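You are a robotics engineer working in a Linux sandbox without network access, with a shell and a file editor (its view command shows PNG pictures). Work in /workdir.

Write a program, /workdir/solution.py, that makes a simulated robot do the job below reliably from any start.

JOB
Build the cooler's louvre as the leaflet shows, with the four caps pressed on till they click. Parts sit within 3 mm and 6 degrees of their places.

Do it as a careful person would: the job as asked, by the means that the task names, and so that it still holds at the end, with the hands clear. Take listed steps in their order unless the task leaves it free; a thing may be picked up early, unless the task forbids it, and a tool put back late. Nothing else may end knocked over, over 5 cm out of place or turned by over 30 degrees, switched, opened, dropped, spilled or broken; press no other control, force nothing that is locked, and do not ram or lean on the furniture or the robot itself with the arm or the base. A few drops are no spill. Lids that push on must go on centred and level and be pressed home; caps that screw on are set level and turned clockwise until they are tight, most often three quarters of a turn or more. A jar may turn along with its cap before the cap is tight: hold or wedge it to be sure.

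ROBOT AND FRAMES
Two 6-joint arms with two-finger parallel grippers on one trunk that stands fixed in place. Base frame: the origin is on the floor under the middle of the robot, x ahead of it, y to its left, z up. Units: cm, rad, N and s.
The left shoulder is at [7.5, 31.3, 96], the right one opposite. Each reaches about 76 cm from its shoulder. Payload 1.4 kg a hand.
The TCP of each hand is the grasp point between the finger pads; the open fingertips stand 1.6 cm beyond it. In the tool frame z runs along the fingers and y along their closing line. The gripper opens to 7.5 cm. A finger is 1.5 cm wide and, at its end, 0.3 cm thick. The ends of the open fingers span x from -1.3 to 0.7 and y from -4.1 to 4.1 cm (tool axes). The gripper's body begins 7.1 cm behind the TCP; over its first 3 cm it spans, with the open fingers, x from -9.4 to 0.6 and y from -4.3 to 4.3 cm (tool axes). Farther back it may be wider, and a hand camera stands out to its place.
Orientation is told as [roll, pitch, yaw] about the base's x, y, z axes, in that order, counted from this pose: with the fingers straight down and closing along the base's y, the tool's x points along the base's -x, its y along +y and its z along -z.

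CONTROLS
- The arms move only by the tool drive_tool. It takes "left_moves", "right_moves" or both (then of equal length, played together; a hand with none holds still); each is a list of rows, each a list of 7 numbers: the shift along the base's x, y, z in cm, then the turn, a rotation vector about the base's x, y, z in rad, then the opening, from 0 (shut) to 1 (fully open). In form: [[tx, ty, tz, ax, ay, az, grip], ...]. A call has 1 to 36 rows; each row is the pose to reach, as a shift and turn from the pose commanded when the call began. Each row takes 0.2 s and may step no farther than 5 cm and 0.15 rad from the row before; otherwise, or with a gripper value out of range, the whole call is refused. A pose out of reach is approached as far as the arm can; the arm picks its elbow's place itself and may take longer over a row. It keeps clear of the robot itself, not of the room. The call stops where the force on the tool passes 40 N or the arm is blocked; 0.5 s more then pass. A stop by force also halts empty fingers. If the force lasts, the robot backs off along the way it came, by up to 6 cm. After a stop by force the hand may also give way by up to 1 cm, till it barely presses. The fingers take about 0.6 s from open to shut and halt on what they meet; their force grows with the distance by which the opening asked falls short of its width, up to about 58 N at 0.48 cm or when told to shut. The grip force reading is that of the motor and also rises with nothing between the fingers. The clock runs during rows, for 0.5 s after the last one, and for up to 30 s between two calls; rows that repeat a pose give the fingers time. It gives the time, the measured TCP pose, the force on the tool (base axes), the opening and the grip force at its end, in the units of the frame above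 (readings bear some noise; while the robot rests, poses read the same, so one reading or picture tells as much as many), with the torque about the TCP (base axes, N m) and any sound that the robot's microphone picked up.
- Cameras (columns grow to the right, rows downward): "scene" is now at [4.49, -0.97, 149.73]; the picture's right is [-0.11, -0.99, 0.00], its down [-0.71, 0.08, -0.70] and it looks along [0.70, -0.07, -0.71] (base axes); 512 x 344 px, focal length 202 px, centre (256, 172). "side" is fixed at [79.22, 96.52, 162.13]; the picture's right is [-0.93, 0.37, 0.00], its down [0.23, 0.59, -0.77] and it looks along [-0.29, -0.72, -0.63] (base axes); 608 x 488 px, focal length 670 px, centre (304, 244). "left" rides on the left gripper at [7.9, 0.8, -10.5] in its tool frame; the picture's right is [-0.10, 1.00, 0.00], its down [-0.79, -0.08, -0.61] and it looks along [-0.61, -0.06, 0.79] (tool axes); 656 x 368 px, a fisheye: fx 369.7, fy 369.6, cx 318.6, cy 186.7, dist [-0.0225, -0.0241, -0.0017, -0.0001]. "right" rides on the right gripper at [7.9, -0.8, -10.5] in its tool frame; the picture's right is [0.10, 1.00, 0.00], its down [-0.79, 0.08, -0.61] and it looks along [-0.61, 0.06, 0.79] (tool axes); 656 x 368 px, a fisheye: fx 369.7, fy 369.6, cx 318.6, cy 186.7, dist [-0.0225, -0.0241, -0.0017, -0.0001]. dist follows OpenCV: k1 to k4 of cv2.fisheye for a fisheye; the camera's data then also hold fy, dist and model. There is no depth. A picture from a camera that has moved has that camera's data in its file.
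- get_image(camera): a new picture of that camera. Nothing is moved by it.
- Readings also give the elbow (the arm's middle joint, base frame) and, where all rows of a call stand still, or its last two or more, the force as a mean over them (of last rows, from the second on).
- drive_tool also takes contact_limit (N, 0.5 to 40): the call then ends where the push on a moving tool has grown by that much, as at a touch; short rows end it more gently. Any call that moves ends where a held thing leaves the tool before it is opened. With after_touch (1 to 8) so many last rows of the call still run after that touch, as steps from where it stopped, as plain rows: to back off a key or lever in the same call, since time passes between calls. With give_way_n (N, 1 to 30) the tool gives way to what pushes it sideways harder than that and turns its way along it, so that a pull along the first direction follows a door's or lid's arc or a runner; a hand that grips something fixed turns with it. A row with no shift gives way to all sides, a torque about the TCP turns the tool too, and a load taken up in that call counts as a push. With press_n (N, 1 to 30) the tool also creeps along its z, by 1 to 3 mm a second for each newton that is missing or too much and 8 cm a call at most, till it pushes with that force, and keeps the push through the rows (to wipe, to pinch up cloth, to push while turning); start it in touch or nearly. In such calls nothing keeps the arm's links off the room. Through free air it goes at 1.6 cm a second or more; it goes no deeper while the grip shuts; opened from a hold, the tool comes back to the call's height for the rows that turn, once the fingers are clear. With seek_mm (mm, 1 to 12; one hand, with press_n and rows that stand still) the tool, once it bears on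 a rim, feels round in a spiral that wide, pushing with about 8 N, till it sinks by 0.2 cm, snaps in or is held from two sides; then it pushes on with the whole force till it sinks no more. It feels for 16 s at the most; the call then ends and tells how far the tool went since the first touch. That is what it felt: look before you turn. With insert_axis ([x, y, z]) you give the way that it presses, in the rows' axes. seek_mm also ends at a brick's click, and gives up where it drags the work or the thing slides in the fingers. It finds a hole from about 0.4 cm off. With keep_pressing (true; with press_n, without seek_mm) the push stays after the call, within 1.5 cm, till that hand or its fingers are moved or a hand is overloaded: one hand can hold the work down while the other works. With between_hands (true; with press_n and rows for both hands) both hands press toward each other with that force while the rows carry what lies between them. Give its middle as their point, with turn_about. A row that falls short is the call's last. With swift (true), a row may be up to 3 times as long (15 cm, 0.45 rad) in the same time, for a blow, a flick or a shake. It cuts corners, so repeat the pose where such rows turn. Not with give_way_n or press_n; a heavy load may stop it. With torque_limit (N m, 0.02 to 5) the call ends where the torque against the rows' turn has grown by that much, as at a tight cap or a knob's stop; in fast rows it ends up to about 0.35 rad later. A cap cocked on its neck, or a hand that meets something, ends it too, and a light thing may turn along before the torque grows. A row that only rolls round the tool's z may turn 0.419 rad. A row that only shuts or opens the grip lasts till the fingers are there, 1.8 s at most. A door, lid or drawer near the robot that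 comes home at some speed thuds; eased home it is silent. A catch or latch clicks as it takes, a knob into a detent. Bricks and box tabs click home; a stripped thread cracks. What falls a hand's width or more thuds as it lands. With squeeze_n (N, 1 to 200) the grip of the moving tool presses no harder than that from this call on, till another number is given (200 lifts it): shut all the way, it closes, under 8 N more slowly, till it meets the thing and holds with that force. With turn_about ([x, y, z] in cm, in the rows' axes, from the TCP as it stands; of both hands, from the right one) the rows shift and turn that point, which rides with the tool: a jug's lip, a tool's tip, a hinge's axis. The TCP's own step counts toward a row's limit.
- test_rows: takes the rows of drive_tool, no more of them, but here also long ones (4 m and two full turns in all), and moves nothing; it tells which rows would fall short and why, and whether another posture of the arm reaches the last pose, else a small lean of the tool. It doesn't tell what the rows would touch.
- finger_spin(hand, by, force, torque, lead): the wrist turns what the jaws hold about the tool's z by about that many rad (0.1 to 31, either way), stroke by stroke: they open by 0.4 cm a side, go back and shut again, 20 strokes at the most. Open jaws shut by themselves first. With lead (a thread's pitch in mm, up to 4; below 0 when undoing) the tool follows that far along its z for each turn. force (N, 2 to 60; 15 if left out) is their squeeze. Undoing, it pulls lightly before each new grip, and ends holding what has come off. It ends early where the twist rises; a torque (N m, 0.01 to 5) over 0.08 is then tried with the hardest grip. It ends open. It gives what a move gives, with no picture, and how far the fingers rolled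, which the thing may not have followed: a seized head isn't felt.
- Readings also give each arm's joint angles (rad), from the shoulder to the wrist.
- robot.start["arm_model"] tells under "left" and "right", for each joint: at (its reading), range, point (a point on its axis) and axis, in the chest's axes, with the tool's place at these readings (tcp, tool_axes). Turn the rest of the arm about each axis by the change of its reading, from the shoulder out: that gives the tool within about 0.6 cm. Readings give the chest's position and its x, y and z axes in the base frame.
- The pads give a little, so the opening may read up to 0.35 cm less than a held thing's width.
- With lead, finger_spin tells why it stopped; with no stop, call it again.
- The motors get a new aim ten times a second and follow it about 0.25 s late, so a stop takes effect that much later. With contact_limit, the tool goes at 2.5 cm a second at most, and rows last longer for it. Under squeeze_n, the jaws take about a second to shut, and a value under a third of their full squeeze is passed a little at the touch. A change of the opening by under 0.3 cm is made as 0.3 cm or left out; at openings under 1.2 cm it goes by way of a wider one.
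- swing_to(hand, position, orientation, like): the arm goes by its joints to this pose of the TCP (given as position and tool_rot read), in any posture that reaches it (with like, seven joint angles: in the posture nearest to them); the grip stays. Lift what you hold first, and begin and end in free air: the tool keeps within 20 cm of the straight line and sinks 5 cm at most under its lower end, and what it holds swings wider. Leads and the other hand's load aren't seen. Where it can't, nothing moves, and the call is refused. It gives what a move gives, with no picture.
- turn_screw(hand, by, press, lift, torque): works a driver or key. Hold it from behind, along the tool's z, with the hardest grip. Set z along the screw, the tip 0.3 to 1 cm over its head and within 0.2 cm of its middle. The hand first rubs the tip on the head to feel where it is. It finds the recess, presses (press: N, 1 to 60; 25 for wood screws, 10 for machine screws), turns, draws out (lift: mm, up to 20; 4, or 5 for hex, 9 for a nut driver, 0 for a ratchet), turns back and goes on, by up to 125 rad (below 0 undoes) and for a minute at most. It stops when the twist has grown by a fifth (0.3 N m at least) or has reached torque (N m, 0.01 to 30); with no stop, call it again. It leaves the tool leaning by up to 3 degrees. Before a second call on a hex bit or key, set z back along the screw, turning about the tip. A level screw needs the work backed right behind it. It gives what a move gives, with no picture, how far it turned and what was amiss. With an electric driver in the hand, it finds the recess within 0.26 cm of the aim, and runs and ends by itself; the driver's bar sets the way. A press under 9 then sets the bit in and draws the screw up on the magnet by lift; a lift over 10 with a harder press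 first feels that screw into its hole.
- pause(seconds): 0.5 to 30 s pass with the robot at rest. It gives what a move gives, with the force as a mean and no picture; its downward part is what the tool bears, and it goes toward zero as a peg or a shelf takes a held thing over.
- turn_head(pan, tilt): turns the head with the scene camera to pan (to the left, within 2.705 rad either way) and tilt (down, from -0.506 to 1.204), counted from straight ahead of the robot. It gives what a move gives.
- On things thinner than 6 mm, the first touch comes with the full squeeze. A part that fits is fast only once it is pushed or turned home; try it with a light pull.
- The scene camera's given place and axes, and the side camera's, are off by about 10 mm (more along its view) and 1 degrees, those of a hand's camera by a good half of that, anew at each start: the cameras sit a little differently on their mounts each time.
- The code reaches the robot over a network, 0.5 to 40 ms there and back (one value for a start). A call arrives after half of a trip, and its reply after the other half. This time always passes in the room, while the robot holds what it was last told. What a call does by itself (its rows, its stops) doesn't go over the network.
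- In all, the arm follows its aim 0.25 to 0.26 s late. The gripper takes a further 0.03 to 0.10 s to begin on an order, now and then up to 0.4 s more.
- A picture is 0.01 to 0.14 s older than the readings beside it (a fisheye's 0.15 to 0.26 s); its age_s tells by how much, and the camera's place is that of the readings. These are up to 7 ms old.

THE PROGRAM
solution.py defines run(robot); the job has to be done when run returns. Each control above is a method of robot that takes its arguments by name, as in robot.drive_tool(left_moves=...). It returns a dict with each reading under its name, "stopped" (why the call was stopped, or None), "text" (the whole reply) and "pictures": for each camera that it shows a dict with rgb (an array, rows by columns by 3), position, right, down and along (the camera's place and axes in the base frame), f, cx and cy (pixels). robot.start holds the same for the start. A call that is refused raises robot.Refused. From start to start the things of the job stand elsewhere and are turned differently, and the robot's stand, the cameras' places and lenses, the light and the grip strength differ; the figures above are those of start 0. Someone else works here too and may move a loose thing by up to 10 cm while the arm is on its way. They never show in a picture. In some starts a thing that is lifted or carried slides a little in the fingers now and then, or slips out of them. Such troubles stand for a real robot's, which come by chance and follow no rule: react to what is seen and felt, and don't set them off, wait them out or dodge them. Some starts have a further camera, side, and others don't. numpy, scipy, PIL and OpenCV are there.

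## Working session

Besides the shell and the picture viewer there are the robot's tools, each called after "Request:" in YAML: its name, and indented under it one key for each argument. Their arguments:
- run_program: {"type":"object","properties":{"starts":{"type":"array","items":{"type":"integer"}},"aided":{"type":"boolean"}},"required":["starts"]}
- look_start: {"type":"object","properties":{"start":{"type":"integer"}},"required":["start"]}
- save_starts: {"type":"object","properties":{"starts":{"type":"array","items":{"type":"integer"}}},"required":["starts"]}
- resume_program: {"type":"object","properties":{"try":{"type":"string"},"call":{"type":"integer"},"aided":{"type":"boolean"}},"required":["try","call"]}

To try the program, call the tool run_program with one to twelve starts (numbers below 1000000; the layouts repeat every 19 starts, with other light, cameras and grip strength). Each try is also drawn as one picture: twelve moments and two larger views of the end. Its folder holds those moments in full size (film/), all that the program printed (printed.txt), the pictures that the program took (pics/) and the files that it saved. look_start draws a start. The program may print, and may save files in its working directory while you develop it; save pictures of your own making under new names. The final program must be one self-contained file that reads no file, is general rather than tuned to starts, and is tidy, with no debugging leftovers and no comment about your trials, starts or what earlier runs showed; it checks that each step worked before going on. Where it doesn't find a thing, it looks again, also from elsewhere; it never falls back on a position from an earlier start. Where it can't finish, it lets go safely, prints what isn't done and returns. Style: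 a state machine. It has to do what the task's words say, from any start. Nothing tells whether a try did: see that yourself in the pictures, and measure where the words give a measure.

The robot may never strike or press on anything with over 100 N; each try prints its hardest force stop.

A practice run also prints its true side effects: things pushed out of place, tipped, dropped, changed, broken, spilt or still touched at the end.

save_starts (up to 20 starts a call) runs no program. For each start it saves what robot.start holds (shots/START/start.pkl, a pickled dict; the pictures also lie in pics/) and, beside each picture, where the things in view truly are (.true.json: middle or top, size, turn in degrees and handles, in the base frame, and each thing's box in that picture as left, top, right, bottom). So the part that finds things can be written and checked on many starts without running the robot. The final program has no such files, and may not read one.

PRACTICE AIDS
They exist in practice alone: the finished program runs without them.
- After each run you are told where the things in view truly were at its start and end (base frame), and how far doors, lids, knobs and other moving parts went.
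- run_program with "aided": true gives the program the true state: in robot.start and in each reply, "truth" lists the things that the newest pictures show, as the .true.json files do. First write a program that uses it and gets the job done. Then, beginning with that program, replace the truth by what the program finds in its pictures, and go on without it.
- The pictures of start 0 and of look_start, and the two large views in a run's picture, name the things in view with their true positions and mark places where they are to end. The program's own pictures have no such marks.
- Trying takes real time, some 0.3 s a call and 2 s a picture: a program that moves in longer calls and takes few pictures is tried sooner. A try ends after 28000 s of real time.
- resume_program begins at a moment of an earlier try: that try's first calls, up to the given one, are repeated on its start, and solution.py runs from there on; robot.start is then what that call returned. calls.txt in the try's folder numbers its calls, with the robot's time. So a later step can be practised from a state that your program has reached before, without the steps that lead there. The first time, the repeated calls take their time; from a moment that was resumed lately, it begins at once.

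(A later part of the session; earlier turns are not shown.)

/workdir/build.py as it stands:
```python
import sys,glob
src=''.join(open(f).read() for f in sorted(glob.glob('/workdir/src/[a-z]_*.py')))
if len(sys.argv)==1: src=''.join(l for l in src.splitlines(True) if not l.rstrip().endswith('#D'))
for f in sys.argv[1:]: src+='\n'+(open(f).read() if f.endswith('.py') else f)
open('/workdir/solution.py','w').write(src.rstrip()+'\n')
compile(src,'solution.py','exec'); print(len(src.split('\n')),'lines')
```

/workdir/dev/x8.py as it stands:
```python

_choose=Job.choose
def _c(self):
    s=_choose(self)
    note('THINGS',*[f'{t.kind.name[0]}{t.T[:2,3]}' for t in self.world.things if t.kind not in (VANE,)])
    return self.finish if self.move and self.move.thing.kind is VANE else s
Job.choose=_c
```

```bash
cd /workdir && cat src/i_find.py src/f_parts.py src/e_kin.py; cat dev/rec.py; cat dev/dry.py
```

```text
# ---------------------------------------------------------------- finding things on the table

CELL = 0.4
MAP_X, MAP_Y = np.arange(22, 88, CELL), np.arange(-80, 76, CELL)
ROUGH = np.array([0.8, 0.8, 0.25, 0.01, 0.01, 0.04])


def top_view(views, colour, height):
    """The pictures' likeness to a colour, laid on a level plane, and which cells they show."""
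    cells = grid(MAP_X, MAP_Y, [height]).reshape(len(MAP_X), len(MAP_Y), 3)
    total, weight = np.zeros((2,) + cells.shape[:2], np.float32)
    for view in views:
        seen = apply(inv(view.camera), cells)
        pixels = view.picture.project(seen)
        shown = (view.free(pixels) & (seen[..., 2] > 1)) * (30 / np.linalg.norm(seen, axis=-1)) ** 3
        total += shown * view.picture.sample(view.picture.likeness(colour), pixels)
        weight += shown
    return total / np.maximum(weight, 1e-6), np.float32(weight > 0.03)


def on_map(image, points):
    cells = np.round((points[..., :2] - [MAP_X[0], MAP_Y[0]]) / CELL).astype(int)
    i, j = np.moveaxis(np.clip(cells, 0, np.array(image.shape) - 1), -1, 0)
    return image[i, j]


def mean_under(image, kernel):
    return cv2.filter2D(image, -1, np.float32(kernel / np.abs(kernel).sum()), borderType=cv2.BORDER_CONSTANT)


def peaks(score, size, step, count, least):
    """The best places and turns by score(u, v), a map for a window whose cells lie at (u, v)."""
    steps, yaws = span(size, CELL), np.arange(0, np.pi, step)
    scores = [score(*(grid(steps, steps) @ turn(EZ * yaw)[:2, :2]).T.reshape(2, len(steps), -1)) for yaw in yaws]
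    best, which = np.max(scores, 0), np.argmax(scores, 0)
    tops = np.argwhere((best == ndimage.maximum_filter(best, 7)) & (best > least))
    return [(np.array([MAP_X[i], MAP_Y[j]]), yaws[which[i, j]]) for i, j in tops[np.argsort(-best[tuple(tops.T)])[:count]]]


def patches(views, colour, height, half, count, wall=99.0, rim=(1.0, 2.4), step=3 * DEG, within=1):
    """The likeliest places and turns of a rectangle (half sizes) that stands out from a rim around it."""
    likeness, shown = top_view(views, colour, height)

    def score(u, v):
        out = np.maximum(np.abs(u) - half[0], np.abs(v) - half[1])
        apart = np.maximum(out, -out - wall)
        inner, outer = (mean_under(likeness * shown, mask) * (1 + slack) / (mean_under(shown, mask) + slack)
                        for mask, slack in ((1.0 * (apart <= 0), 0.5), (1.0 * (apart > rim[0]) * (apart < rim[1]), 0.05)))
        return (inner - outer) * within

    return peaks(score, np.hypot(*half) + rim[1], step, count, 0.15)


class Bench:
    """Maps of the table top: how far each cell lies within its edge, and how high the leaflet stands there."""

    def __init__(self, world, views):
        def largest(mask):
            labels = ndimage.label(mask)[0]
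            return labels == np.argmax(np.bincount(labels.ravel(), minlength=2)[1:]) + 1

        def rounded(mask, operation, size):
            disc = cv2.getStructuringElement(cv2.MORPH_ELLIPSE, (int(size / CELL) | 1,) * 2)
            return cv2.morphologyEx(np.uint8(mask), operation, disc) > 0

        wood, white = (np.prod(top_view(views, colour, world.table), 0) for colour in ("wood", "white"))
        cells = grid(MAP_X, MAP_Y, [world.table]).reshape(len(MAP_X), len(MAP_Y), 3)
        along, across, _ = np.moveaxis(apply(inv(world.frame.T), cells), -1, 0)
        behind = (across * np.sign(world.frame.T[0, 1]) > 10) & (np.abs(along) < 45)
        card = largest(rounded(rounded(white > 0.5, cv2.MORPH_CLOSE, 3) & behind, cv2.MORPH_OPEN, 5))
        card = rounded(card, cv2.MORPH_CLOSE, 15)
        self.leaflet = (ndimage.distance_transform_edt(~card) - ndimage.distance_transform_edt(card)) * CELL
        jig = (np.abs(along) < 16) & (np.abs(across) < 11)
        top = rounded(rounded(wood > 0.4, cv2.MORPH_OPEN, 1.5) | jig | card, cv2.MORPH_CLOSE, 7)
        self.inside = ndimage.distance_transform_edt(largest(ndimage.binary_fill_holes(top))) * CELL

    def off_leaflet(self, points, table):
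        """About the distance of points from the leaflet, which leans away from its foot."""
        return on_map(self.leaflet, points) + 0.3 * (points[..., 2] - table)


def best_views(world, views, kind, T, count):
    """The views that show most of a thing there, and largest."""
    def worth(view):
        seen = apply(inv(view.camera) @ T, kind.skin)
        free = view.free(view.picture.project(seen)) & (seen[:, 2] > 1)
        for thing in world.things:
            if thing.kind.shape and thing.kind is not kind and free.any():
                free[free] = ~Sight(view.picture, thing.kind.shape, inv(view.camera) @ thing.T).hides(seen[free])
        return free.mean() ** 2 / np.linalg.norm(seen.mean(0))

    worths = np.array([worth(view) for view in views])
    return [views[n] for n in np.argsort(-worths)[:count] if worths[n] > 0.3 * worths.max()]


def match(view, kind, members, guess, sigma, tries):
    """Fits a rigid group of things of one kind to a picture; gives the fit and the group's pose."""
    hidden = view.gripper()

    def scene(x):
        T = inv(view.camera) @ guess @ nudge(x)
        return [Sight(view.picture, kind.shape, T @ member) for member in members] + hidden

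    fit = Fit(scene, 2 * sigma, home_in(scene, np.zeros(6), sigma, tries), reaches=(8, 6, 5, 4, 3, 2, 2, 1.5))
    return fit, guess @ nudge(fit.x)


def find_frame(world, views):
    """Looks for the frame in one hand's pictures, and sets that arm's model by it."""
    height = world.table if world.frame else TABLE_GUESS
    sigma = np.array([1.2, 1.2, 1.0, 0.04, 0.04, 0.04])
    for place, yaw in patches(views, "grey", height + 2.5, (13.4, 8.6), 6, wall=2.6, rim=(1.2, 3.0)):
        guess = level([*place, height + BOARD], yaw)
        for view in best_views(world, views, FRAME, guess, 2):
            fit, T = match(view, FRAME, [np.eye(4)], guess, sigma, 20000)
            if fit.count[0] < 300 or fit.quality < 0.58:
                continue
            if world.frame is None:
                world.frame = Thing(FRAME, level(T[:3, 3], wrap(yaw_of(T) + np.pi / 2, np.pi) - np.pi / 2))
                world.things.append(world.frame)
            if T[:3, 0] @ world.frame.T[:3, 0] < 0:
                T = T @ HALF_TURN
            view.hand.model.learn(view.hand.side, view.joints, world.frame.T @ inv(T) @ view.tool, np.zeros((6, 6)))
            return True
    return False


def anchor(world, views):
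    """Sets each picture's place by the frame where it shows, else by the arm's model."""
    for view in views:
        view.tool = view.hand.pose_at(view.joints)
        seen = Observation(world, [view], {})
        seen.adopt()
        view.tool = seen.tool(view)


def find_vanes(world, views, slots):
    """The pose of the stand, which holds vanes at those of its slots; None if it is not seen."""
    members = [pose([SLOTS[k], 0, 0]) for k in slots]
    middle, half = SLOTS[slots].mean(), np.ptp(SLOTS[slots]) / 2 + 1.4
    white = np.prod(top_view(views, "cream", world.table + 3.2), 0)

    def stripes(u, v):
        window = (np.abs(u) < half) * (np.abs(v) < 6.6)
        waves = (mean_under(white, window * f(2 * np.pi * u / 2.8)) for f in (np.cos, np.sin))
        return np.hypot(*waves) * (world.bench.leaflet > 3)

    def fitted(view, guess, scale):
        fit, T = match(view, VANE, members, guess, scale * np.array([1.0, 0.8, 0.25, 0.01, 0.01, 0.05]), int(3000 * scale))
        return fit.match.sum() / len(slots) * (fit.count.sum() > 80 * len(slots)), T

    for place, yaw in peaks(stripes, np.hypot(half, 6.6), 3 * DEG, 5, 0.02):
        guess = world.resting(VANE, place, yaw) @ pose([-middle, 0, 0])
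        for view in best_views(world, views, STAND, guess, 2):
            quality, T = fitted(view, guess, 1.0)
            while quality > 0.35:
                beside = max((fitted(view, T @ pose([s * 2.8, 0, 0]), 0.15) for s in SIDES), key=lambda found: found[0])
                if beside[0] <= quality:
                    break
                quality, T = beside
            if quality > 0.55:
                return world.resting(STAND, T[:3, 3], yaw_of(T))
    return None


def find_loose(world, views, kind, count, near=None):
    """Up to count things of a kind that stand on the table and are not yet known, the nearest to `near` first."""
    within = (world.bench.inside > 0.8) & (world.bench.leaflet > -0.5)
    if kind is CAP:
        places = [p for view in views for p in patches([view], "black", world.table + 0.8, (0.7, 0.7), 12, step=4, within=within)]
    else:
        places = patches(views, kind.colour, world.table + kind.foot + 1.0, (kind.hull[-1, 0], 0.9), count + 4, within=within)
    found, tried = {}, []
    for place, yaw in places:
        thing = Thing(kind, world.resting(kind, place, yaw))
        if any(np.linalg.norm(place - p) < 0.8 for p in tried) or not plausible(world, thing, list(found)):
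            continue
        tried.append(place)
        chosen = best_views(world, views, kind, thing.T, 3 if kind is CAP else 2)
        if len(chosen) < (2 if kind is CAP else 1):
            continue
        seen = Observation(world, chosen, {thing: ROUGH}, anchored=False, wide=0.4)
        T = seen.pose(thing)
        thing.T = world.resting(kind, T[:3, 3], yaw_of(T))
        if seen.shows(thing) and plausible(world, thing, list(found)):
            found[thing] = seen.seen(thing)[0]
            thing.note = (round(found[thing], 2), len(chosen), round(seen.colour(thing), 2), round(seen.colour(thing, 1.8), 2))  #D
    return sorted(found, key=lambda t: -found[t] if near is None else np.linalg.norm(t.T[:2, 3] - near[:2]))[:count]


def plausible(world, thing, others):
    """Whether a thing would be within the arms' range and in nothing else."""
    middle = thing.kind.hull.mean(0)
    if min(np.linalg.norm(thing.T[:2, 3] - base[:2]) for base in BASES.values()) > 80:
        return False
    spine = apply(thing.T, middle * np.array([[1, 1, 1], [1, 1, 1.8]]))
    return all(other.kind.distance(apply(inv(other.T), spine)).min() > 0.45
               for other in world.things + others if other.kind is not REST)


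# ---------------------------------------------------------------- the parts (cm, each from the middle of its foot)

SIDES = (1, -1)
SLOTS = (np.arange(8) - 3.5) * 2.8      # the vanes' places along the frame
RAIL, RAIL_TOP = 7.5, 3.9               # the rails' middle lines, across the frame, and their height
POST, POST_TOP = 12.2, 6.1              # the posts' places along the rails, and their height
PIN = 2.6                               # the height of a vane's pins over its foot
BOARD = 0.6                             # the jig's board under the frame
TABLE_GUESS = 74.0                      # where the search for the frame begins
HALF_TURN = level((0, 0, 0), np.pi)


class Kind:
    """A sort of thing: shape and colour for pictures, boxes to keep clear of, and its foot's height at rest."""

    def __init__(self, name, shape, colour, boxes, foot):
        self.name, self.shape, self.colour, self.foot = name, shape, colour, foot
        boxes = np.sort(np.array(boxes, float), axis=1)
        self.middles, self.halves = boxes.mean(1), (boxes[:, 1] - boxes[:, 0]) / 2
        self.hull = box(boxes[:, 0].min(0), boxes[:, 1].max(0))
        self.axis = np.eye(3)[np.argmax(self.hull[-1] - self.hull[0])]
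        self.sight_points = grid(*(a + (b - a) * np.array([0, 0.04, 0.15, 0.5, 0.85, 0.96, 1] if b - a > 6 else [0, 1])
                                   for a, b in zip(*self.hull[[0, -1]])))
        self.skin = np.vstack([grid(*(np.linspace(a, b, int((b - a) / 2.5) + 2) for a, b in zip(*ends)))
                               for ends in boxes])

    def distance(self, points):
        out = np.abs(points[:, None] - self.middles) - self.halves
        return (np.linalg.norm(np.maximum(out, 0), axis=2) + np.minimum(out.max(2), 0)).min(1)


def frame_kind():
    blocks, rods = [], []
    boxes = [((-15.0, -9.8, -BOARD), (15.0, 9.8, 0.0))]
    for s in SIDES:
        blocks.append(box((-13.4, s * 6.8, 0), (13.4, s * 8.2, 3.1)))
        for a, b in zip(np.r_[-13.4, SLOTS + 0.31], np.r_[SLOTS - 0.31, 13.4]):
            first = [(a, RAIL_TOP)] if a == -13.4 else [(a, RAIL_TOP - 0.2), (a + 0.2, RAIL_TOP)]
            last = [(b, RAIL_TOP)] if b == 13.4 else [(b, RAIL_TOP - 0.2), (b - 0.2, RAIL_TOP)]
            blocks.append(prism([(a, 3.1), (b, 3.1)] + first + last, 1, s * 6.8, s * 8.2))
        blocks.append(box((s * 12.4, -6.8, 0), (s * 13.4, 6.8, 3.5)))
        rods += [((t * POST, s * RAIL, RAIL_TOP), (t * POST, s * RAIL, POST_TOP - 0.12), 0.275) for t in SIDES]
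        boxes += [((-13.4, s * 6.8, 0), (13.4, s * 8.2, RAIL_TOP)), ((s * 12.4, -8.2, 0), (s * 13.4, 8.2, 3.5)),
                  ((-15.0, s * 8.2, 0), (15.0, s * 9.8, 1.1)), ((s * 13.4, -9.8, 0), (s * 15.0, 9.8, 1.1))]
        boxes += [((t * POST - 0.3, s * RAIL - 0.3, 0), (t * POST + 0.3, s * RAIL + 0.3, POST_TOP)) for t in SIDES]
    return Kind("frame", Shape(blocks, rods, pitch=0.25), "grey", boxes, BOARD)


def vane_kind():
    blocks = [box((-0.15, -6.62, 0), (0.15, 6.62, 1.8))]
    blocks += [prism([(s * 0.7, 1.8), (s * 6.62, 1.8), (s * 6.62, 3.4), (s * 0.9, 3.4), (s * 0.7, 3.2)], 0, -0.15, 0.15)
               for s in SIDES]
    rods = [((0, s * 6.62, PIN), (0, s * 8.1, PIN), 0.27) for s in SIDES]
    boxes = [((-0.15, -6.6, 0), (0.15, 6.6, 3.4)), ((-0.25, -8.1, 2.35), (0.25, 8.1, 2.85))]
    return Kind("vane", Shape(blocks, rods, pitch=0.15), "cream", boxes, 0.6)


def link_kind():
    body, knob = ((-10.8, -0.6, 0), (10.8, 0.6, 2.0)), ((-0.95, -0.55, 2.0), (0.95, 0.55, 4.2))
    blocks = [box((-10.8, -0.6, 0.8), body[1]), box(*knob)]
    blocks += [box((a, -0.6, 0), (b, 0.6, 0.8)) for a, b in zip(np.r_[-10.8, SLOTS + 0.2], np.r_[SLOTS - 0.2, 10.8])]
    return Kind("link bar", Shape(blocks), "orange", [body, knob], 0.0)


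def strip_kind():
    body = (-13.0, -0.7, 0), (13.0, 0.7, 1.0)
    shape = Shape([box((-12.985, -0.685, 0.015), (12.985, 0.685, 0.985))], rings=[((s * POST, 0, 1.0), EZ, 0.32) for s in SIDES], pitch=0.12)
    shape.core = grid(span(12, 1.0), [0.0], [0.5])
    return Kind("keeper strip", shape, "blue", [body], 1.2)


FRAME, VANE, LINK_BAR, STRIP = frame_kind(), vane_kind(), link_kind(), strip_kind()
CAP = Kind("cap", Shape([], [((0, 0, 0), (0, 0, 1.43), 0.8)], pitch=0.1), "black",
           [((-0.75, -0.75, 0), (0.75, 0.75, 1.6))], 0.0)
LOUVRE = Kind("louvre", None, None, [((-13.4, -8.2, 0), (13.4, 8.2, 5.2))], BOARD)
STAND = Kind("vane stand", None, None, [((-11.5, -5.0, 0), (11.5, 5.0, 1.5))], 0.0)
REST = Kind("strip rest", None, None,
            [((s * 6.5, -4.5, 0), (s * 7.5, 4.5, 1.2)) for s in SIDES] + [((-7, -0.5, 0), (7, 0.5, 1.2))], 0.0)


# ---------------------------------------------------------------- the gripper (tool axes)

FULL = 7.5                              # the widest opening
# A finger's cross-sections: z, how far it reaches back along x, and its thickness.
FINGER = np.array([(1.6, -0.6, 0.15), (1.3, -1.3, 0.2), (-1.04, -2.94, 0.62), (-5.13, -5.8, 2.32), (-6.0, -6.4, 2.32)])
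FRONT = 0.68
FINGER_SHAPES = [Shape([np.vstack([box((back, 0, z), (FRONT, s * thick, z)) for z, back, thick in sections])
                        for sections in (FINGER[:3], FINGER[2:])], pitch=9) for s in SIDES]
CARRIAGE_SHAPE = Shape([box((-9.4, -6.2, -9.0), (0.75, 6.2, -5.9))], pitch=9)
BODY_SHAPE = Shape([], [((-4.4, 0, -8.0), (-4.4, 0, -22.0), 4.2), ((0, 0, -12.0), (9.0, 0, -10.5), 1.3)], pitch=9)


def finger_edges(width):
    """The edges of the fingers that their own camera sees plainly."""
    lines = [((FRONT, 0.2, 1.28), (FRONT, 0.58, -0.83), 16), ((FRONT, 0.72, -1.286), (FRONT, 2.066, -4.516), 24),
             ((FRONT, 0.045, 1.6), (FRONT, 0.1, 1.6), 2)]
    if width > 3:
        lines.append(((-1.7, 0.006, 0.76), (-4.783, 0.048, -3.72), 24))
    return Wire([((a + EY * width / 2) * [1, s, 1], (b + EY * width / 2) * [1, s, 1], n)
                 for a, b, n in lines for s in SIDES])


# ---------------------------------------------------------------- kinematics of an arm

BASES = {"left": np.array([6.0, 30.0, 96.0]), "right": np.array([6.0, -30.0, 96.0])}
SHOULDER, UPPER, FORE, LINK = 2.0, 26.4, np.hypot(24.5, 6.0), 7.4
WRIST_TO_TCP = np.array([4.4, 0.0, 16.63])
# Joints: heading, shoulder, elbow (0 is straight), wrist pitch, wrist yaw, roll.
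LOWEST = np.array([-2.5, -1.536, 0.0, -1.296, -1.536, -2.059])
HIGHEST = np.array([2.5, 2.059, 2.8, 1.776, 1.536, 2.059])


def about(axis, angles):
    """Rotations about a coordinate axis, one for each angle."""
    i, j = (axis + 1) % 3, (axis + 2) % 3
    rot = np.zeros(np.shape(angles) + (3, 3))
    rot[..., axis, axis] = 1
    rot[..., i, i] = rot[..., j, j] = np.cos(angles)
    rot[..., j, i] = np.sin(angles)
    rot[..., i, j] = -rot[..., j, i]
    return rot


def poses(positions, rots):
    T = np.zeros(np.shape(rots)[:-2] + (4, 4))
    T[..., :3, :3], T[..., :3, 3], T[..., 3, 3] = rots, positions, 1
    return T


def skeleton(side, joints):
    """The places of shoulder, elbow and the two wrist joints."""
    slopes = np.cumsum(joints[..., 1:4], -1)
    lengths = np.array([UPPER, FORE, LINK])
    out, up = (np.insert(np.cumsum(lengths * f(slopes), -1), 0, 0, -1) for f in (np.sin, np.cos))
    heading = joints[..., :1]
    return BASES[side] + np.stack([(out + SHOULDER) * np.cos(heading), (out + SHOULDER) * np.sin(heading), up], -1)


def forward(side, joints):
    q = np.moveaxis(joints, -1, 0)
    rots = about(2, q[0]) @ about(1, q[1] + q[2] + q[3] - np.pi) @ about(0, q[4]) @ about(2, q[5]) @ DOWN
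    return poses(skeleton(side, joints)[..., 3, :] + rots @ WRIST_TO_TCP, rots)


def inverse(side, T, bend=0.0):
    """The joints for tool poses, with at least that bend of the elbow, and the arm's reach to spare in cm."""
    wrist = T[..., :3, 3] - T[..., :3, :3] @ WRIST_TO_TCP - BASES[side]
    heading = np.arctan2(wrist[..., 1], wrist[..., 0])
    M = about(2, -heading) @ T[..., :3, :3] @ DOWN
    pitch = np.arctan2(M[..., 0, 2], M[..., 2, 2])
    out = np.hypot(wrist[..., 0], wrist[..., 1]) - SHOULDER + LINK * np.sin(pitch)
    up = wrist[..., 2] + LINK * np.cos(pitch)
    distance = np.hypot(out, up)
    elbow = np.arccos(np.clip((distance ** 2 - UPPER ** 2 - FORE ** 2) / (2 * UPPER * FORE), -1, np.cos(bend)))
    shoulder = np.arctan2(out, up) - np.arctan2(FORE * np.sin(elbow), UPPER + FORE * np.cos(elbow))
    joints = np.stack([heading, shoulder, elbow, pitch + np.pi - shoulder - elbow,
                       -np.arcsin(np.clip(M[..., 1, 2], -1, 1)), np.arctan2(M[..., 1, 0], M[..., 1, 1])], -1)
    return joints, UPPER + FORE - distance


def jacobian(side, joints):
    """Shift (cm) and turn of the tool in the base's axes per radian of each joint, a row a joint."""
    T = forward(side, joints)
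    return np.array([change(T, moved) / 1e-5 for moved in forward(side, joints + 1e-5 * np.eye(6))])


# ======== development harness
import pickle as _pk, time as _time, traceback as _tb, os as _os
np.set_printoptions(precision=2, suppress=True, linewidth=200)
_LOG = []; _NOTES = []; _SNAPS = {}
def note(*a):
    _NOTES.append(f'[{len(_LOG)-1}] '+' '.join(f'{x:.2f}' if isinstance(x,(float,np.floating)) else str(x) for x in a))
def _lq(seen,v):
    q=[seen.seen(t,[v]) for t in seen.landmarks[1:]]; n=sum(c for a,c in q)
    return f'{sum(a*c for a,c in q)/max(n,1):.2f}/{n}'
def note_look(seen):
    F=seen.world.frame; W=seen.world
    _SNAPS[len(_LOG)-1]=dict(hands=[dict(mount=h.mount,residual=h.residual,joints=h.joints,width=h.width,lag=h.lag) for h in W.hands],model=W.hands[0].model.x.copy(),
        things=[(t.kind.name,t._T,t.hand and t.hand.side,t.grip,t in W.things,t.seated) for t in seen.shown+[t for t in W.things if t not in seen.shown]],
        loose=[(seen.shown.index(t),seen.sigma.reshape(-1,6)[len(seen.views)+k]) for k,t in enumerate(seen.loose)],views=[v.hand.side for v in seen.views],x=seen.x)
    note('  look',*[f"{v.hand.side[0]}:F{seen.seen(F,[v])[0]:.2f}/{seen.seen(F,[v])[1]} L{_lq(seen,v)}"+''.join(f" t{seen.seen(t,[v])[0]:.2f}/{seen.seen(t,[v])[1]}" for t in seen.loose) for v in seen.views],*[f'c{seen.colour(t):.2f}' for t in seen.loose],'x',seen.x.reshape(-1,6)[:,:3].ravel())
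    ims=[]
    for v in seen.views:
        im=cv2.resize((255*(v.picture.rgb[...,::-1]/255)**.7).astype(np.uint8),None,fx=2,fy=2,interpolation=cv2.INTER_CUBIC)
        for x in seen.fit.sights:
            if x.used and x.picture is v.picture:
                for u in x.pixels(x.outline(seen.fit.sights,900)[0]):
                    a,b=np.round(u*2+.5).astype(int); im[b:b+1,a:a+2]=(0,255,0) if x.key[1] is F else (0,0,255)
        ims.append(im[::-1,::-1])
    cv2.imwrite(f'look{len(_LOG)-1:04d}.jpg',np.vstack(ims),[cv2.IMWRITE_JPEG_QUALITY,85])
def _strip(r): return {k: (v if k != 'pictures' else {c: {a: b for a, b in p.items() if a != 'rgb'} for c, p in v.items()}) for k, v in r.items()}
class _Rec:
    def __init__(s, robot):
        s._r, s.start, s.Refused = robot, robot.start, robot.Refused
        _LOG.append(('start', {}, _strip(robot.start)))
    def __getattr__(s, name):
        def f(**kw):
            try: r = getattr(s._r, name)(**kw)
            except s.Refused as e:
                _LOG.append((name, kw, {'refused': str(e)})); raise
            _LOG.append((name, kw, _strip(r)))
            for k in r:
                if 'sound' in k and r[k]: note('SOUND',r[k])
            return r
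        return f
_run = run
def run(robot):
    t0=_time.process_time()
    try: _run(_Rec(robot))
    except Exception: print(_tb.format_exc()[-700:]); note(_tb.format_exc())
    finally:
        note('cpu',_time.process_time()-t0)
        _pk.dump(_LOG, open('log.pkl', 'wb')); _pk.dump(_SNAPS, open('snaps.pkl', 'wb')); open('notes.txt','w').write('\n'.join(_NOTES)+'\n')
"""the world after a run's survey, by replay (cached in /workdir/keep)"""
from off import *
import os,time
KINDS=(FRAME,VANE,LINK_BAR,STRIP,CAP,STAND,REST,LOUVRE)
class P(pickle.Pickler):
    def persistent_id(s,o): return o.name if isinstance(o,Kind) else None
class U(pickle.Unpickler):
    def persistent_load(s,n): return {k.name:k for k in KINDS}[n]
class Replay:
    class Refused(Exception): pass
    def __init__(s,run): s.L=calls(f'/workdir/runs/{run}'); s.start=s.L[0][2]; s.n=0
    def call(s,**kw): s.n+=1; return s.L[s.n][2]
    drive_tool=get_image=call
def surveyed(run):
    J=Job(Replay(run)); J.survey(); W=J.world
    for h in W.hands: h.robot=h.reply=None; h.first_view.picture._responses={}; h.first_view.picture._likeness={}
    with open(f"/workdir/keep/L{int(run.split('start')[1])%19}.pkl",'wb') as f: P(f).dump(W)
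    return W
def layout(k): return U(open(f'/workdir/keep/L{k}.pkl','rb')).load()
def job(W):
    J=Job.__new__(Job); J.world=W; J.shunned=[]; J.seats=seats(W); J.move=None; return J
if __name__=='__main__':
  for a in sys.argv[1:]:
    W=surveyed(a) if 'start' in a else layout(a); t0=time.time(); J=job(W); out=[]
    for k in range(30):
        if J.choose()!=J.take: break
        m=J.move; out.append(f"{m.thing.kind.name[0]}{m.hand.side[0].upper()}{m.cost:.1f}"+(f"/{m.grip.lean}" if m.grip.lean else '')+('' if m.place.seat else f"({m.thing.T[0,3]:.0f},{m.thing.T[1,3]:.0f})>"))
        m.thing.T=m.place.T; m.thing.place=m.place
    print(a,len(W.all(CAP)),*out,'LEFT',len(J.empty_seats()),round(time.time()-t0),flush=True)
```

```bash
cd /workdir && python3 build.py dev/x8.py dev/rec.py
```

```text
2027 lines
```

Request:
run_program:
  starts: [77,80,82,83,86,87,93]

```text
start 77: the program ran to its end; ended at 419 s after 156 calls; force stops 0; side effects: none; picture: runs/019_start77/film.png
truly, at the start (base frame, cm): vane middle [45.8, 55.8, 76.9], turned -88.0 degrees; vane middle [45.9, 53.0, 76.9], turned -88.0 degrees; vane middle [46.0, 50.2, 76.9], turned -88.0 degrees; vane middle [46.1, 47.4, 76.9], turned -88.0 degrees; vane middle [46.2, 44.6, 76.9], turned -88.0 degrees; vane middle [46.3, 41.8, 76.9], turned -88.0 degrees; vane middle [46.4, 39.0, 76.9], turned -88.0 degrees; vane middle [46.5, 36.2, 76.9], turned -88.0 degrees; link bar middle [44.0, -16.2, 76.7], turned -107.0 degrees; keeper strip middle [56.6, -23.9, 76.3], turned -76.0 degrees; keeper strip middle [61.9, -22.6, 76.3], turned -76.0 degrees; press cap middle [37.3, -19.5, 75.4], turned -93.0 degrees; press cap middle [74.3, -11.1, 75.4], turned -155.0 degrees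; press cap middle [69.4, -29.4, 75.4], turned -170.0 degrees; vane stand middle [46.2, 46.0, 75.4], turned -88.0 degrees; strip rest middle [59.2, -23.2, 75.2], turned -76.0 degrees
truly, at the end (base frame, cm): vane middle [45.8, 55.8, 76.9], turned -88.0 degrees; vane middle [45.9, 53.0, 76.9], turned -88.0 degrees; vane middle [46.0, 50.2, 76.9], turned -88.0 degrees; vane middle [46.1, 47.4, 76.9], turned -88.0 degrees; vane middle [46.2, 44.6, 76.9], turned -88.0 degrees; vane middle [46.3, 41.8, 76.9], turned -88.0 degrees; vane middle [46.4, 39.0, 76.9], turned -88.0 degrees; vane middle [46.5, 36.2, 76.9], turned -88.0 degrees; link bar middle [44.0, -16.2, 76.7], turned -107.0 degrees; keeper strip middle [56.6, -23.9, 76.3], turned -76.0 degrees; keeper strip middle [61.9, -22.6, 76.3], turned -76.0 degrees; press cap middle [37.3, -19.5, 75.4], turned -93.0 degrees; press cap middle [38.0, -1.6, 75.4], turned -161.0 degrees; press cap middle [39.0, -9.8, 75.4], turned 44.0 degrees; strip rest middle [59.2, -23.2, 75.2], turned -76.0 degrees; louvre frame middle [52.5, 11.4, 78.3], turned -85.0 degrees
Trying again: the fingers missed the cap.
Trying again: the cap is not where it was.
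Trying again: the cap is not where it was.
Trying again: the cap is not where it was.
Not done: 8 x vane, 1 x link bar, 2 x keeper strip, 4 x cap

start 80: the program ran to its end; ended at 124 s after 47 calls; force stops 0; side effects: none; picture: runs/019_start80/film.png
truly, at the start (base frame, cm): vane middle [54.0, 42.9, 76.4], turned -96.0 degrees; vane middle [53.7, 40.1, 76.4], turned -96.0 degrees; vane middle [53.4, 37.3, 76.4], turned -96.0 degrees; vane middle [53.1, 34.5, 76.4], turned -96.0 degrees; vane middle [52.8, 31.8, 76.4], turned -96.0 degrees; vane middle [52.5, 29.0, 76.4], turned -96.0 degrees; vane middle [52.2, 26.2, 76.4], turned -96.0 degrees; vane middle [51.9, 23.4, 76.4], turned -96.0 degrees; link bar middle [38.7, -22.0, 76.2], turned 67.0 degrees; keeper strip middle [47.8, -30.6, 75.8], turned -86.0 degrees; keeper strip middle [53.2, -30.1, 75.8], turned -86.0 degrees; press cap middle [66.8, 0.2, 74.9], turned 141.0 degrees; press cap middle [54.7, -13.1, 74.9], turned 155.0 degrees; press cap middle [37.7, -8.9, 74.9], turned 115.0 degrees; press cap middle [62.6, -30.5, 74.9], turned 71.0 degrees; strip rest middle [50.5, -30.4, 74.7], turned -86.0 degrees
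truly, at the end (base frame, cm): vane middle [54.0, 42.9, 76.4], turned -96.0 degrees; vane middle [53.7, 40.1, 76.4], turned -96.0 degrees; vane middle [53.4, 37.3, 76.4], turned -96.0 degrees; vane middle [53.1, 34.5, 76.4], turned -96.0 degrees; vane middle [52.8, 31.8, 76.4], turned -96.0 degrees; vane middle [52.5, 29.0, 76.4], turned -96.0 degrees; vane middle [52.2, 26.2, 76.4], turned -96.0 degrees; vane middle [51.9, 23.4, 76.4], turned -96.0 degrees; link bar middle [38.7, -22.0, 76.2], turned 67.0 degrees; keeper strip middle [47.8, -30.6, 75.8], turned -86.0 degrees; keeper strip middle [53.2, -30.1, 75.8], turned -86.0 degrees; press cap middle [38.2, -3.1, 74.9], turned 117.0 degrees; press cap middle [54.7, -13.1, 74.9], turned 155.0 degrees; press cap middle [37.7, -8.9, 74.9], turned 115.0 degrees; press cap middle [62.6, -30.5, 74.9], turned 71.0 degrees; strip rest middle [50.5, -30.4, 74.7], turned -86.0 degrees
Not done: 8 x vane, 1 x link bar, 2 x keeper strip, 4 x cap

start 82: the program ran to its end; ended at 247 s after 101 calls; force stops 0; side effects: none; picture: runs/019_start82/film.png
truly, at the start (base frame, cm): vane middle [54.4, 38.4, 76.0], turned -89.0 degrees; vane middle [54.5, 35.6, 76.0], turned -89.0 degrees; vane middle [54.5, 32.8, 76.0], turned -89.0 degrees; vane middle [54.6, 30.0, 76.0], turned -89.0 degrees; vane middle [54.6, 27.2, 76.0], turned -89.0 degrees; vane middle [54.7, 24.4, 76.0], turned -89.0 degrees; vane middle [54.7, 21.6, 76.0], turned -89.0 degrees; vane middle [54.8, 18.8, 76.0], turned -89.0 degrees; link bar middle [43.3, -45.7, 75.8], turned -96.0 degrees; keeper strip middle [56.5, -38.1, 75.4], turned -74.0 degrees; keeper strip middle [61.7, -36.6, 75.4], turned -74.0 degrees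; press cap middle [78.2, -32.8, 74.5], turned -69.0 degrees; press cap middle [45.0, -24.0, 74.5], turned 11.0 degrees; press cap middle [68.2, -52.6, 74.5], turned 122.0 degrees; strip rest middle [59.1, -37.4, 74.3], turned -74.0 degrees; vane stand middle [54.6, 28.6, 74.5], turned -89.0 degrees
truly, at the end (base frame, cm): vane middle [54.4, 38.4, 76.0], turned -89.0 degrees; vane middle [54.5, 35.6, 76.0], turned -89.0 degrees; vane middle [54.5, 32.8, 76.0], turned -89.0 degrees; vane middle [54.6, 30.0, 76.0], turned -89.0 degrees; vane middle [54.6, 27.2, 76.0], turned -89.0 degrees; vane middle [54.7, 24.4, 76.0], turned -89.0 degrees; vane middle [54.7, 21.6, 76.0], turned -89.0 degrees; vane middle [54.8, 18.8, 76.0], turned -89.0 degrees; link bar middle [43.3, -45.7, 75.8], turned -96.0 degrees; keeper strip middle [56.5, -38.1, 75.4], turned -74.0 degrees; keeper strip middle [61.7, -36.6, 75.4], turned -74.0 degrees; press cap middle [39.7, 13.4, 74.5], turned 174.0 degrees; press cap middle [39.8, -2.6, 74.5], turned -21.0 degrees; press cap middle [45.0, -24.0, 74.5], turned 11.0 degrees; press cap middle [68.2, -52.6, 74.5], turned 122.0 degrees; vane stand middle [54.6, 28.6, 74.5], turned -89.0 degrees
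Trying again: the fingers missed the cap.
Trying again: the fingers missed the cap.
Not done: 8 x vane, 1 x link bar, 2 x keeper strip, 4 x cap

start 83: the program ran to its end; ended at 220 s after 92 calls; force stops 0; side effects: none; picture: runs/019_start83/film.png
truly, at the start (base frame, cm): vane middle [56.7, 39.5, 77.3], turned -98.0 degrees; vane middle [56.3, 36.7, 77.3], turned -98.0 degrees; vane middle [56.0, 34.0, 77.3], turned -98.0 degrees; vane middle [55.6, 31.2, 77.3], turned -98.0 degrees; vane middle [55.2, 28.4, 77.3], turned -98.0 degrees; vane middle [54.8, 25.7, 77.3], turned -98.0 degrees; vane middle [54.4, 22.9, 77.3], turned -98.0 degrees; vane middle [54.0, 20.1, 77.3], turned -98.0 degrees; link bar middle [41.2, -32.6, 77.1], turned -97.0 degrees; keeper strip middle [49.8, -36.6, 76.7], turned -71.0 degrees; keeper strip middle [54.9, -34.8, 76.7], turned -71.0 degrees; press cap middle [68.9, -35.4, 75.8], turned -121.0 degrees; press cap middle [61.3, -51.8, 75.8], turned 52.0 degrees; press cap middle [78.4, -43.4, 75.8], turned -166.0 degrees; strip rest middle [52.3, -35.7, 75.6], turned -71.0 degrees; vane stand middle [55.4, 29.8, 75.7], turned -98.0 degrees
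truly, at the end (base frame, cm): vane middle [56.7, 39.5, 77.3], turned -98.0 degrees; vane middle [56.3, 36.7, 77.3], turned -98.0 degrees; vane middle [56.0, 34.0, 77.3], turned -98.0 degrees; vane middle [55.6, 31.2, 77.3], turned -98.0 degrees; vane middle [55.2, 28.4, 77.3], turned -98.0 degrees; vane middle [54.8, 25.7, 77.3], turned -98.0 degrees; vane middle [54.4, 22.9, 77.3], turned -98.0 degrees; vane middle [54.0, 20.1, 77.3], turned -98.0 degrees; link bar middle [41.2, -32.6, 77.1], turned -97.0 degrees; keeper strip middle [49.8, -36.6, 76.7], turned -71.0 degrees; keeper strip middle [54.9, -34.8, 76.7], turned -71.0 degrees; press cap middle [68.9, -35.4, 75.8], turned -121.0 degrees; press cap middle [40.5, 7.5, 75.8], turned -122.0 degrees; strip rest middle [52.3, -35.7, 75.6], turned -71.0 degrees; vane stand middle [55.4, 29.8, 75.7], turned -98.0 degrees
Trying again: the fingers missed the cap.
Trying again: the fingers missed the cap.
Trying again: the cap slipped out of the fingers.
Not done: 8 x vane, 1 x link bar, 2 x keeper strip, 4 x cap

start 86: the program ran to its end; ended at 270 s after 88 calls; force stops 0; side effects: none; picture: runs/019_start86/film.png
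truly, at the start (base frame, cm): vane middle [48.6, 33.1, 76.7], turned -66.0 degrees; vane middle [49.7, 30.6, 76.7], turned -66.0 degrees; vane middle [50.8, 28.0, 76.7], turned -66.0 degrees; vane middle [52.0, 25.4, 76.7], turned -66.0 degrees; vane middle [53.1, 22.9, 76.7], turned -66.0 degrees; vane middle [54.2, 20.3, 76.7], turned -66.0 degrees; vane middle [55.3, 17.7, 76.7], turned -66.0 degrees; vane middle [56.4, 15.2, 76.7], turned -66.0 degrees; link bar middle [44.5, -33.0, 76.5], turned -82.0 degrees; keeper strip middle [62.9, -40.0, 76.1], turned -99.0 degrees; keeper strip middle [68.2, -40.9, 76.1], turned -99.0 degrees; press cap middle [74.2, -4.1, 75.2], turned 94.0 degrees; press cap middle [39.4, -28.1, 75.2], turned 94.0 degrees; press cap middle [56.3, -36.5, 75.2], turned 146.0 degrees; press cap middle [45.2, -51.0, 75.2], turned -179.0 degrees; vane stand middle [52.5, 24.1, 75.1], turned -66.0 degrees
truly, at the end (base frame, cm): vane middle [48.6, 33.1, 76.7], turned -66.0 degrees; vane middle [49.7, 30.6, 76.7], turned -66.0 degrees; vane middle [50.8, 28.0, 76.7], turned -66.0 degrees; vane middle [52.0, 25.4, 76.7], turned -66.0 degrees; vane middle [53.1, 22.9, 76.7], turned -66.0 degrees; vane middle [54.2, 20.3, 76.7], turned -66.0 degrees; vane middle [55.3, 17.7, 76.7], turned -66.0 degrees; vane middle [56.4, 15.2, 76.7], turned -66.0 degrees; link bar middle [44.5, -33.0, 76.5], turned -82.0 degrees; keeper strip middle [62.9, -40.0, 76.1], turned -99.0 degrees; keeper strip middle [68.2, -40.9, 76.1], turned -99.0 degrees; press cap middle [81.4, -0.8, 75.2], turned 95.0 degrees; press cap middle [39.4, -28.1, 75.2], turned 94.0 degrees; press cap middle [45.2, -51.0, 75.2], turned -179.0 degrees; vane stand middle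 [52.5, 24.1, 75.1], turned -66.0 degrees; strip rest middle [65.6, -40.5, 75.0], turned -99.0 degrees
Trying again: the fingers can't get at the cap.
Not done: 8 x vane, 1 x link bar, 2 x keeper strip, 4 x cap

start 87: the program ran to its end; ended at 257 s after 86 calls; force stops 0; side effects: none; picture: runs/019_start87/film.png
truly, at the start (base frame, cm): vane middle [50.5, 43.1, 76.0], turned -84.0 degrees; vane middle [50.8, 40.3, 76.0], turned -84.0 degrees; vane middle [51.1, 37.6, 76.0], turned -84.0 degrees; vane middle [51.4, 34.8, 76.0], turned -84.0 degrees; vane middle [51.7, 32.0, 76.0], turned -84.0 degrees; vane middle [52.0, 29.2, 76.0], turned -84.0 degrees; vane middle [52.3, 26.4, 76.0], turned -84.0 degrees; vane middle [52.6, 23.6, 76.0], turned -84.0 degrees; link bar middle [46.2, -25.8, 75.8], turned 99.0 degrees; keeper strip middle [56.2, -34.1, 75.4], turned -85.0 degrees; keeper strip middle [61.6, -33.6, 75.4], turned -85.0 degrees; press cap middle [42.7, 3.4, 74.5], turned 2.0 degrees; press cap middle [69.8, -31.1, 74.5], turned -112.0 degrees; press cap middle [72.4, -5.1, 74.5], turned -78.0 degrees; vane stand middle [51.5, 33.4, 74.4], turned -84.0 degrees; strip rest middle [58.9, -33.9, 74.3], turned -85.0 degrees
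truly, at the end (base frame, cm): vane middle [52.3, 26.4, 76.0], turned -84.0 degrees; vane middle [52.6, 23.6, 76.0], turned -84.0 degrees; link bar middle [46.2, -25.8, 75.8], turned 99.0 degrees; keeper strip middle [56.2, -34.1, 75.4], turned -85.0 degrees; keeper strip middle [61.6, -33.6, 75.4], turned -85.0 degrees; press cap middle [42.7, 3.4, 74.5], turned 2.0 degrees; press cap middle [62.5, -15.7, 74.5], turned -48.0 degrees; press cap middle [69.8, -31.1, 74.5], turned -112.0 degrees; press cap middle [70.6, -4.5, 74.5], turned -129.0 degrees; vane stand middle [51.5, 33.4, 74.4], turned -84.0 degrees; strip rest middle [58.9, -33.9, 74.3], turned -85.0 degrees
Trying again: the fingers missed the cap.
Not done: 8 x vane, 1 x link bar, 2 x keeper strip, 4 x cap

start 93: the program ran to its end; ended at 223 s after 89 calls; force stops 0; side effects: none; picture: runs/019_start93/film.png
truly, at the start (base frame, cm): vane middle [48.2, 37.8, 77.2], turned -93.0 degrees; vane middle [48.0, 35.0, 77.2], turned -93.0 degrees; vane middle [47.9, 32.2, 77.2], turned -93.0 degrees; vane middle [47.8, 29.4, 77.2], turned -93.0 degrees; vane middle [47.6, 26.6, 77.2], turned -93.0 degrees; vane middle [47.5, 23.8, 77.2], turned -93.0 degrees; vane middle [47.4, 21.0, 77.2], turned -93.0 degrees; vane middle [47.2, 18.2, 77.2], turned -93.0 degrees; link bar middle [46.5, -39.6, 77.0], turned 117.0 degrees; keeper strip middle [58.4, -32.0, 76.6], turned -106.0 degrees; keeper strip middle [63.6, -33.5, 76.6], turned -106.0 degrees; press cap middle [71.8, -5.1, 75.7], turned -152.0 degrees; press cap middle [75.3, -14.8, 75.7], turned 38.0 degrees; press cap middle [71.3, -15.1, 75.7], turned 118.0 degrees; press cap middle [47.6, -20.4, 75.7],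 turned 75.0 degrees; vane stand middle [47.7, 28.0, 75.7], turned -93.0 degrees
truly, at the end (base frame, cm): vane middle [48.2, 37.8, 77.2], turned -93.0 degrees; vane middle [48.0, 35.0, 77.2], turned -93.0 degrees; vane middle [47.9, 32.2, 77.2], turned -93.0 degrees; vane middle [47.8, 29.4, 77.2], turned -93.0 degrees; vane middle [47.6, 26.6, 77.2], turned -93.0 degrees; vane middle [47.5, 23.8, 77.2], turned -93.0 degrees; vane middle [47.4, 21.0, 77.2], turned -93.0 degrees; vane middle [47.2, 18.2, 77.2], turned -93.0 degrees; link bar middle [46.5, -39.6, 77.0], turned 117.0 degrees; keeper strip middle [58.4, -32.0, 76.6], turned -106.0 degrees; keeper strip middle [63.6, -33.5, 76.6], turned -106.0 degrees; press cap middle [40.1, 9.5, 75.7], turned -117.0 degrees; press cap middle [41.4, -10.5, 75.7], turned 59.0 degrees; press cap middle [71.3, -15.1, 75.7], turned 118.0 degrees; press cap middle [47.6, -20.4, 75.7], turned 75.0 degrees; vane stand middle [47.7, 28.0, 75.7], turned -93.0 degrees
Not done: 8 x vane, 1 x link bar, 2 x keeper strip, 4 x cap
```

```bash
cd /workdir && for s in 77 82; do echo == $s; grep -v "STATE\|  look\|home" runs/019_start$s/notes.txt | cut -c1-170; done
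```

```text
== 77
[18] found [8, 2, 1, 4]
[18] MOVE cap right 10.96 lean -20 tilt 51.17 [76.33 -9.68] [39.5 -2. ] False
[18] THINGS f[53.17 11.85] v[45.09 46.05] k[ 64.21 -21.95] k[ 59.09 -23.26] l[ 46.13 -16.25] c[ 72.43 -28.25] c[76.33 -9.68] c[ 39.55 -19.9 ] c[65.93  2.55] s[ 61.65 -22.
[20] take right cap [-0.23  0.75 -2.85 -0.01  0.01  0.  ]
[24] take right cap [ 0.04  0.05  0.15  0.   -0.01 -0.  ]
[25] down [-0.19 -0.04  0.01  0.    0.01 -0.  ] [-0.3 -0.1  0. ]
[27] shut 1.49 25.50 [-0.55  0.03 -0.09 -0.    0.03 -0.  ]
[36] line cap [ 0.1   0.03 -0.08  0.    0.   -0.  ] [0.2 0.8 0.2]
[37] lower 0.47 [ 0.01 -0.    0.48  0.    0.    0.  ] [ 0.7  0.  -0.2]
[38] lower 0.00 [-0.02  0.04  0.06  0.    0.    0.  ] [-1.  -0.5  0.2]
[40] IN [-0.05  0.06  0.06  0.01  0.01 -0.  ] [-1.  -0.5  0.2]
[44] LEFT cap [-0.02  0.07 -0.11 -0.    0.01 -0.  ]
[44] MOVE cap left 10.47 lean -20 tilt 38.96 [65.93  2.55] [38.  4.] False
[44] THINGS f[53.17 11.85] v[45.09 46.05] k[ 64.21 -21.95] k[ 59.09 -23.26] l[ 46.13 -16.25] c[ 72.43 -28.25] c[39.43 -1.97] c[ 39.55 -19.9 ] c[65.93  2.55] s[ 61.65 -22.
[50] take left cap [-0.01  0.11 -2.87  0.    0.01  0.  ]
[53] take left cap [-0.02 -0.05  0.04 -0.    0.01  0.01]
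[54] down [-0.24  0.07 -0.02  0.01  0.01  0.  ] [-1.2  1.   1.8]
[57] shut 0.00 0.00 [-0.25  0.13  0.36  0.01  0.   -0.  ]
[59] TROUBLE the fingers missed the cap
[59] MOVE cap right 10.60 lean 20 tilt 38.96 [65.96  2.61] [38. 12.] False
[59] THINGS f[53.17 11.85] v[45.09 46.05] k[ 64.21 -21.95] k[ 59.09 -23.26] l[ 46.13 -16.25] c[ 72.43 -28.25] c[39.43 -1.97] c[ 39.55 -19.9 ] c[65.96  2.61] s[ 61.65 -22.
[62] TROUBLE the cap is not where it was
[81] found [8, 2, 1, 4]
[81] MOVE cap left 1.83 lean 0 tilt 51.00 [71.08 11.19] [36.5 20. ] False
[81] THINGS f[53.17 11.85] v[45.09 46.05] k[ 64.21 -21.95] k[ 59.09 -23.26] l[ 46.13 -16.25] c[ 72.43 -28.25] c[39.43 -1.97] c[ 39.55 -19.9 ] s[ 61.65 -22.61] c[71.08 11.
[85] TROUBLE the cap is not where it was
[104] found [8, 2, 1, 4]
[104] MOVE cap left 2.14 lean 0 tilt 48.00 [71.11 11.18] [ 41. -10.] False
[104] THINGS f[53.17 11.85] v[45.09 46.05] k[ 64.21 -21.95] k[ 59.09 -23.26] l[ 46.13 -16.25] c[ 72.43 -28.25] c[39.43 -1.97] c[ 39.55 -19.9 ] s[ 61.65 -22.61] c[71.11 11
[108] TROUBLE the cap is not where it was
[127] found [8, 2, 1, 4]
[127] MOVE cap left 2.79 lean 0 tilt 54.00 [71.16 11.16] [ 41. -10.] False
[127] THINGS f[53.17 11.85] v[45.09 46.05] k[ 64.21 -21.95] k[ 59.09 -23.26] l[ 46.13 -16.25] c[ 72.43 -28.25] c[39.43 -1.97] c[ 39.55 -19.9 ] s[ 61.65 -22.61] c[71.16 11
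[133] take left cap [ 0.14 -0.14 -2.32 -0.   -0.01 -0.  ]
[136] take left cap [-0.11  0.12 -0.33 -0.    0.02  0.01]
[137] down [ 0.04  0.08  0.1   0.   -0.   -0.  ] [-0.9 -0.7 -0.5]
[138] shut 1.49 26.70 [-0.06  0.07  0.02  0.    0.   -0.  ]
[146] line cap [ 0.02  0.12 -0.17  0.01 -0.01  0.  ] [-0.4  0.8  0.9]
[147] lower 0.38 [-0.15  0.04  0.13  0.    0.   -0.  ] [0.7 0.3 0.6]
[148] lower 0.00 [-0.05  0.06 -0.05  0.   -0.    0.  ] [-2.3  2.2  1.6]
[150] IN [-0.12  0.01  0.07  0.   -0.    0.  ] [-2.3  2.2  1.6]
[154] LEFT cap [-0.07 -0.12 -0.04 -0.03  0.03 -0.  ]
[154] MOVE vane left 0.56 lean 0 tilt 25.00 [45.93 36.29] [54.45  2.13] True
[154] THINGS f[53.17 11.85] v[45.09 46.05] k[ 64.21 -21.95] k[ 59.09 -23.26] l[ 46.13 -16.25] c[ 72.43 -28.25] c[39.43 -1.97] c[ 39.55 -19.9 ] s[ 61.65 -22.61] c[ 40.87 -
[156] cpu 125.80
== 82
[18] found [8, 2, 1, 4]
[18] MOVE cap right 14.67 lean 25 tilt 47.16 [ 79.29 -32.7 ] [41. 10.] False
[18] THINGS f[57.15 -3.28] v[56.02 28.99] k[ 57.25 -37.71] k[ 62.45 -36.33] l[ 44.02 -45.17] c[ 79.29 -32.7 ] c[ 77.72 -21.62] c[ 68.94 -52.4 ] c[ 45.95 -23.57] s[ 59.85 
[20] take right cap [ 0.01 -0.04 -3.21  0.    0.02 -0.  ]
[24] take right cap [-0.08  0.03  0.1  -0.   -0.01  0.  ]
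[25] down [-0.13  0.03  0.14  0.    0.    0.  ] [-1.8  0.1  2. ]
[27] shut 0.00 0.50 [-0.43 -0.04  0.1   0.01  0.03  0.  ]
[29] TROUBLE the fingers missed the cap
[29] MOVE cap right 16.57 lean 30 tilt 44.48 [ 79.39 -32.84] [41.  2.] False
[29] THINGS f[57.15 -3.28] v[56.02 28.99] k[ 57.25 -37.71] k[ 62.45 -36.33] l[ 44.02 -45.17] c[ 79.39 -32.84] c[ 77.72 -21.62] c[ 68.94 -52.4 ] c[ 45.95 -23.57] s[ 59.85 
[31] take right cap [-0.55  1.07 -2.52  0.01  0.01 -0.  ]
[34] take right cap [ 0.02 -0.1   0.06 -0.   -0.01 -0.  ]
[35] down [-0.24 -0.1  -0.01  0.    0.   -0.  ] [-0.5  0.5  1.1]
[37] shut 0.02 0.00 [-0.34 -0.07  0.1   0.    0.01 -0.  ]
[39] TROUBLE the fingers missed the cap
[39] MOVE cap right 14.32 lean 20 tilt 49.48 [ 78.96 -32.19] [41. -2.] False
[39] THINGS f[57.15 -3.28] v[56.02 28.99] k[ 57.25 -37.71] k[ 62.45 -36.33] l[ 44.02 -45.17] c[ 78.96 -32.19] c[ 77.72 -21.62] c[ 68.94 -52.4 ] c[ 45.95 -23.57] s[ 59.85 
[41] take right cap [-0.14  1.3  -2.56 -0.    0.02  0.  ]
[43] take right cap [-0.1   0.14 -0.03 -0.   -0.01 -0.  ]
[44] down [-0.35 -0.08  0.06  0.01  0.01  0.  ] [-0.2  0.9  1.5]
[46] shut 1.48 26.70 [-0.45 -0.07  0.1   0.01  0.02  0.  ]
[55] line cap [-0.09 -0.07 -0.24 -0.01 -0.    0.  ] [0.4 0.2 0.6]
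[56] lower 0.31 [-0.1   0.05  0.19 -0.01  0.    0.  ] [-0.7 -0.1  1.1]
[57] lower 0.00 [-0.02  0.02 -0.03 -0.01  0.    0.  ] [-0.5  0.8  0.3]
[59] IN [-0.01 -0.   -0.04 -0.02  0.    0.01] [-0.5  0.8  0.3]
[63] LEFT cap [-0.1  -0.   -0.12  0.    0.02 -0.  ]
[63] MOVE cap right 7.20 lean 0 tilt 54.00 [ 77.72 -21.62] [41. 14.] False
[63] THINGS f[57.15 -3.28] v[56.02 28.99] k[ 57.25 -37.71] k[ 62.45 -36.33] l[ 44.02 -45.17] c[40.92 -2.07] c[ 77.72 -21.62] c[ 68.94 -52.4 ] c[ 45.95 -23.57] s[ 59.85 -3
[65] take right cap [ 0.33 -0.31 -1.48 -0.01 -0.01  0.  ]
[71] take right cap [ 0.22  0.17  0.16 -0.   -0.    0.  ]
[79] take right cap [ 0.1   0.01  0.01 -0.01  0.01 -0.  ]
[80] down [-0.   -0.02 -0.46 -0.    0.01 -0.  ] [-0.1 -0.1  0.2]
[81] shut 1.46 28.90 [-0.15 -0.   -0.61  0.    0.02  0.  ]
[91] line cap [ 0.07 -0.05  0.13 -0.01 -0.    0.  ] [-0.7 -0.1 -0.2]
[92] lower 0.68 [ 0.05 -0.07  0.76 -0.01 -0.    0.  ] [ 0.5 -0.1  0.7]
[93] lower 0.00 [-0.02  0.02  0.07 -0.01  0.    0.  ] [ 0.   0.2 -0.3]
[95] IN [-0.02 -0.02  0.14  0.    0.    0.01] [ 0.   0.2 -0.3]
[99] LEFT cap [-0.02 -0.04  0.02 -0.01  0.02 -0.  ]
[99] MOVE vane left 5.44 lean 0 tilt 50.00 [55.98 33.19] [ 57.55 -13.07] True
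[99] THINGS f[57.15 -3.28] v[56.02 28.99] k[ 57.25 -37.71] k[ 62.45 -36.33] l[ 44.02 -45.17] c[40.92 -2.07] c[41.02 13.96] c[ 68.94 -52.4 ] c[ 45.95 -23.57] s[ 59.85 -37.
[101] cpu 54.62
```

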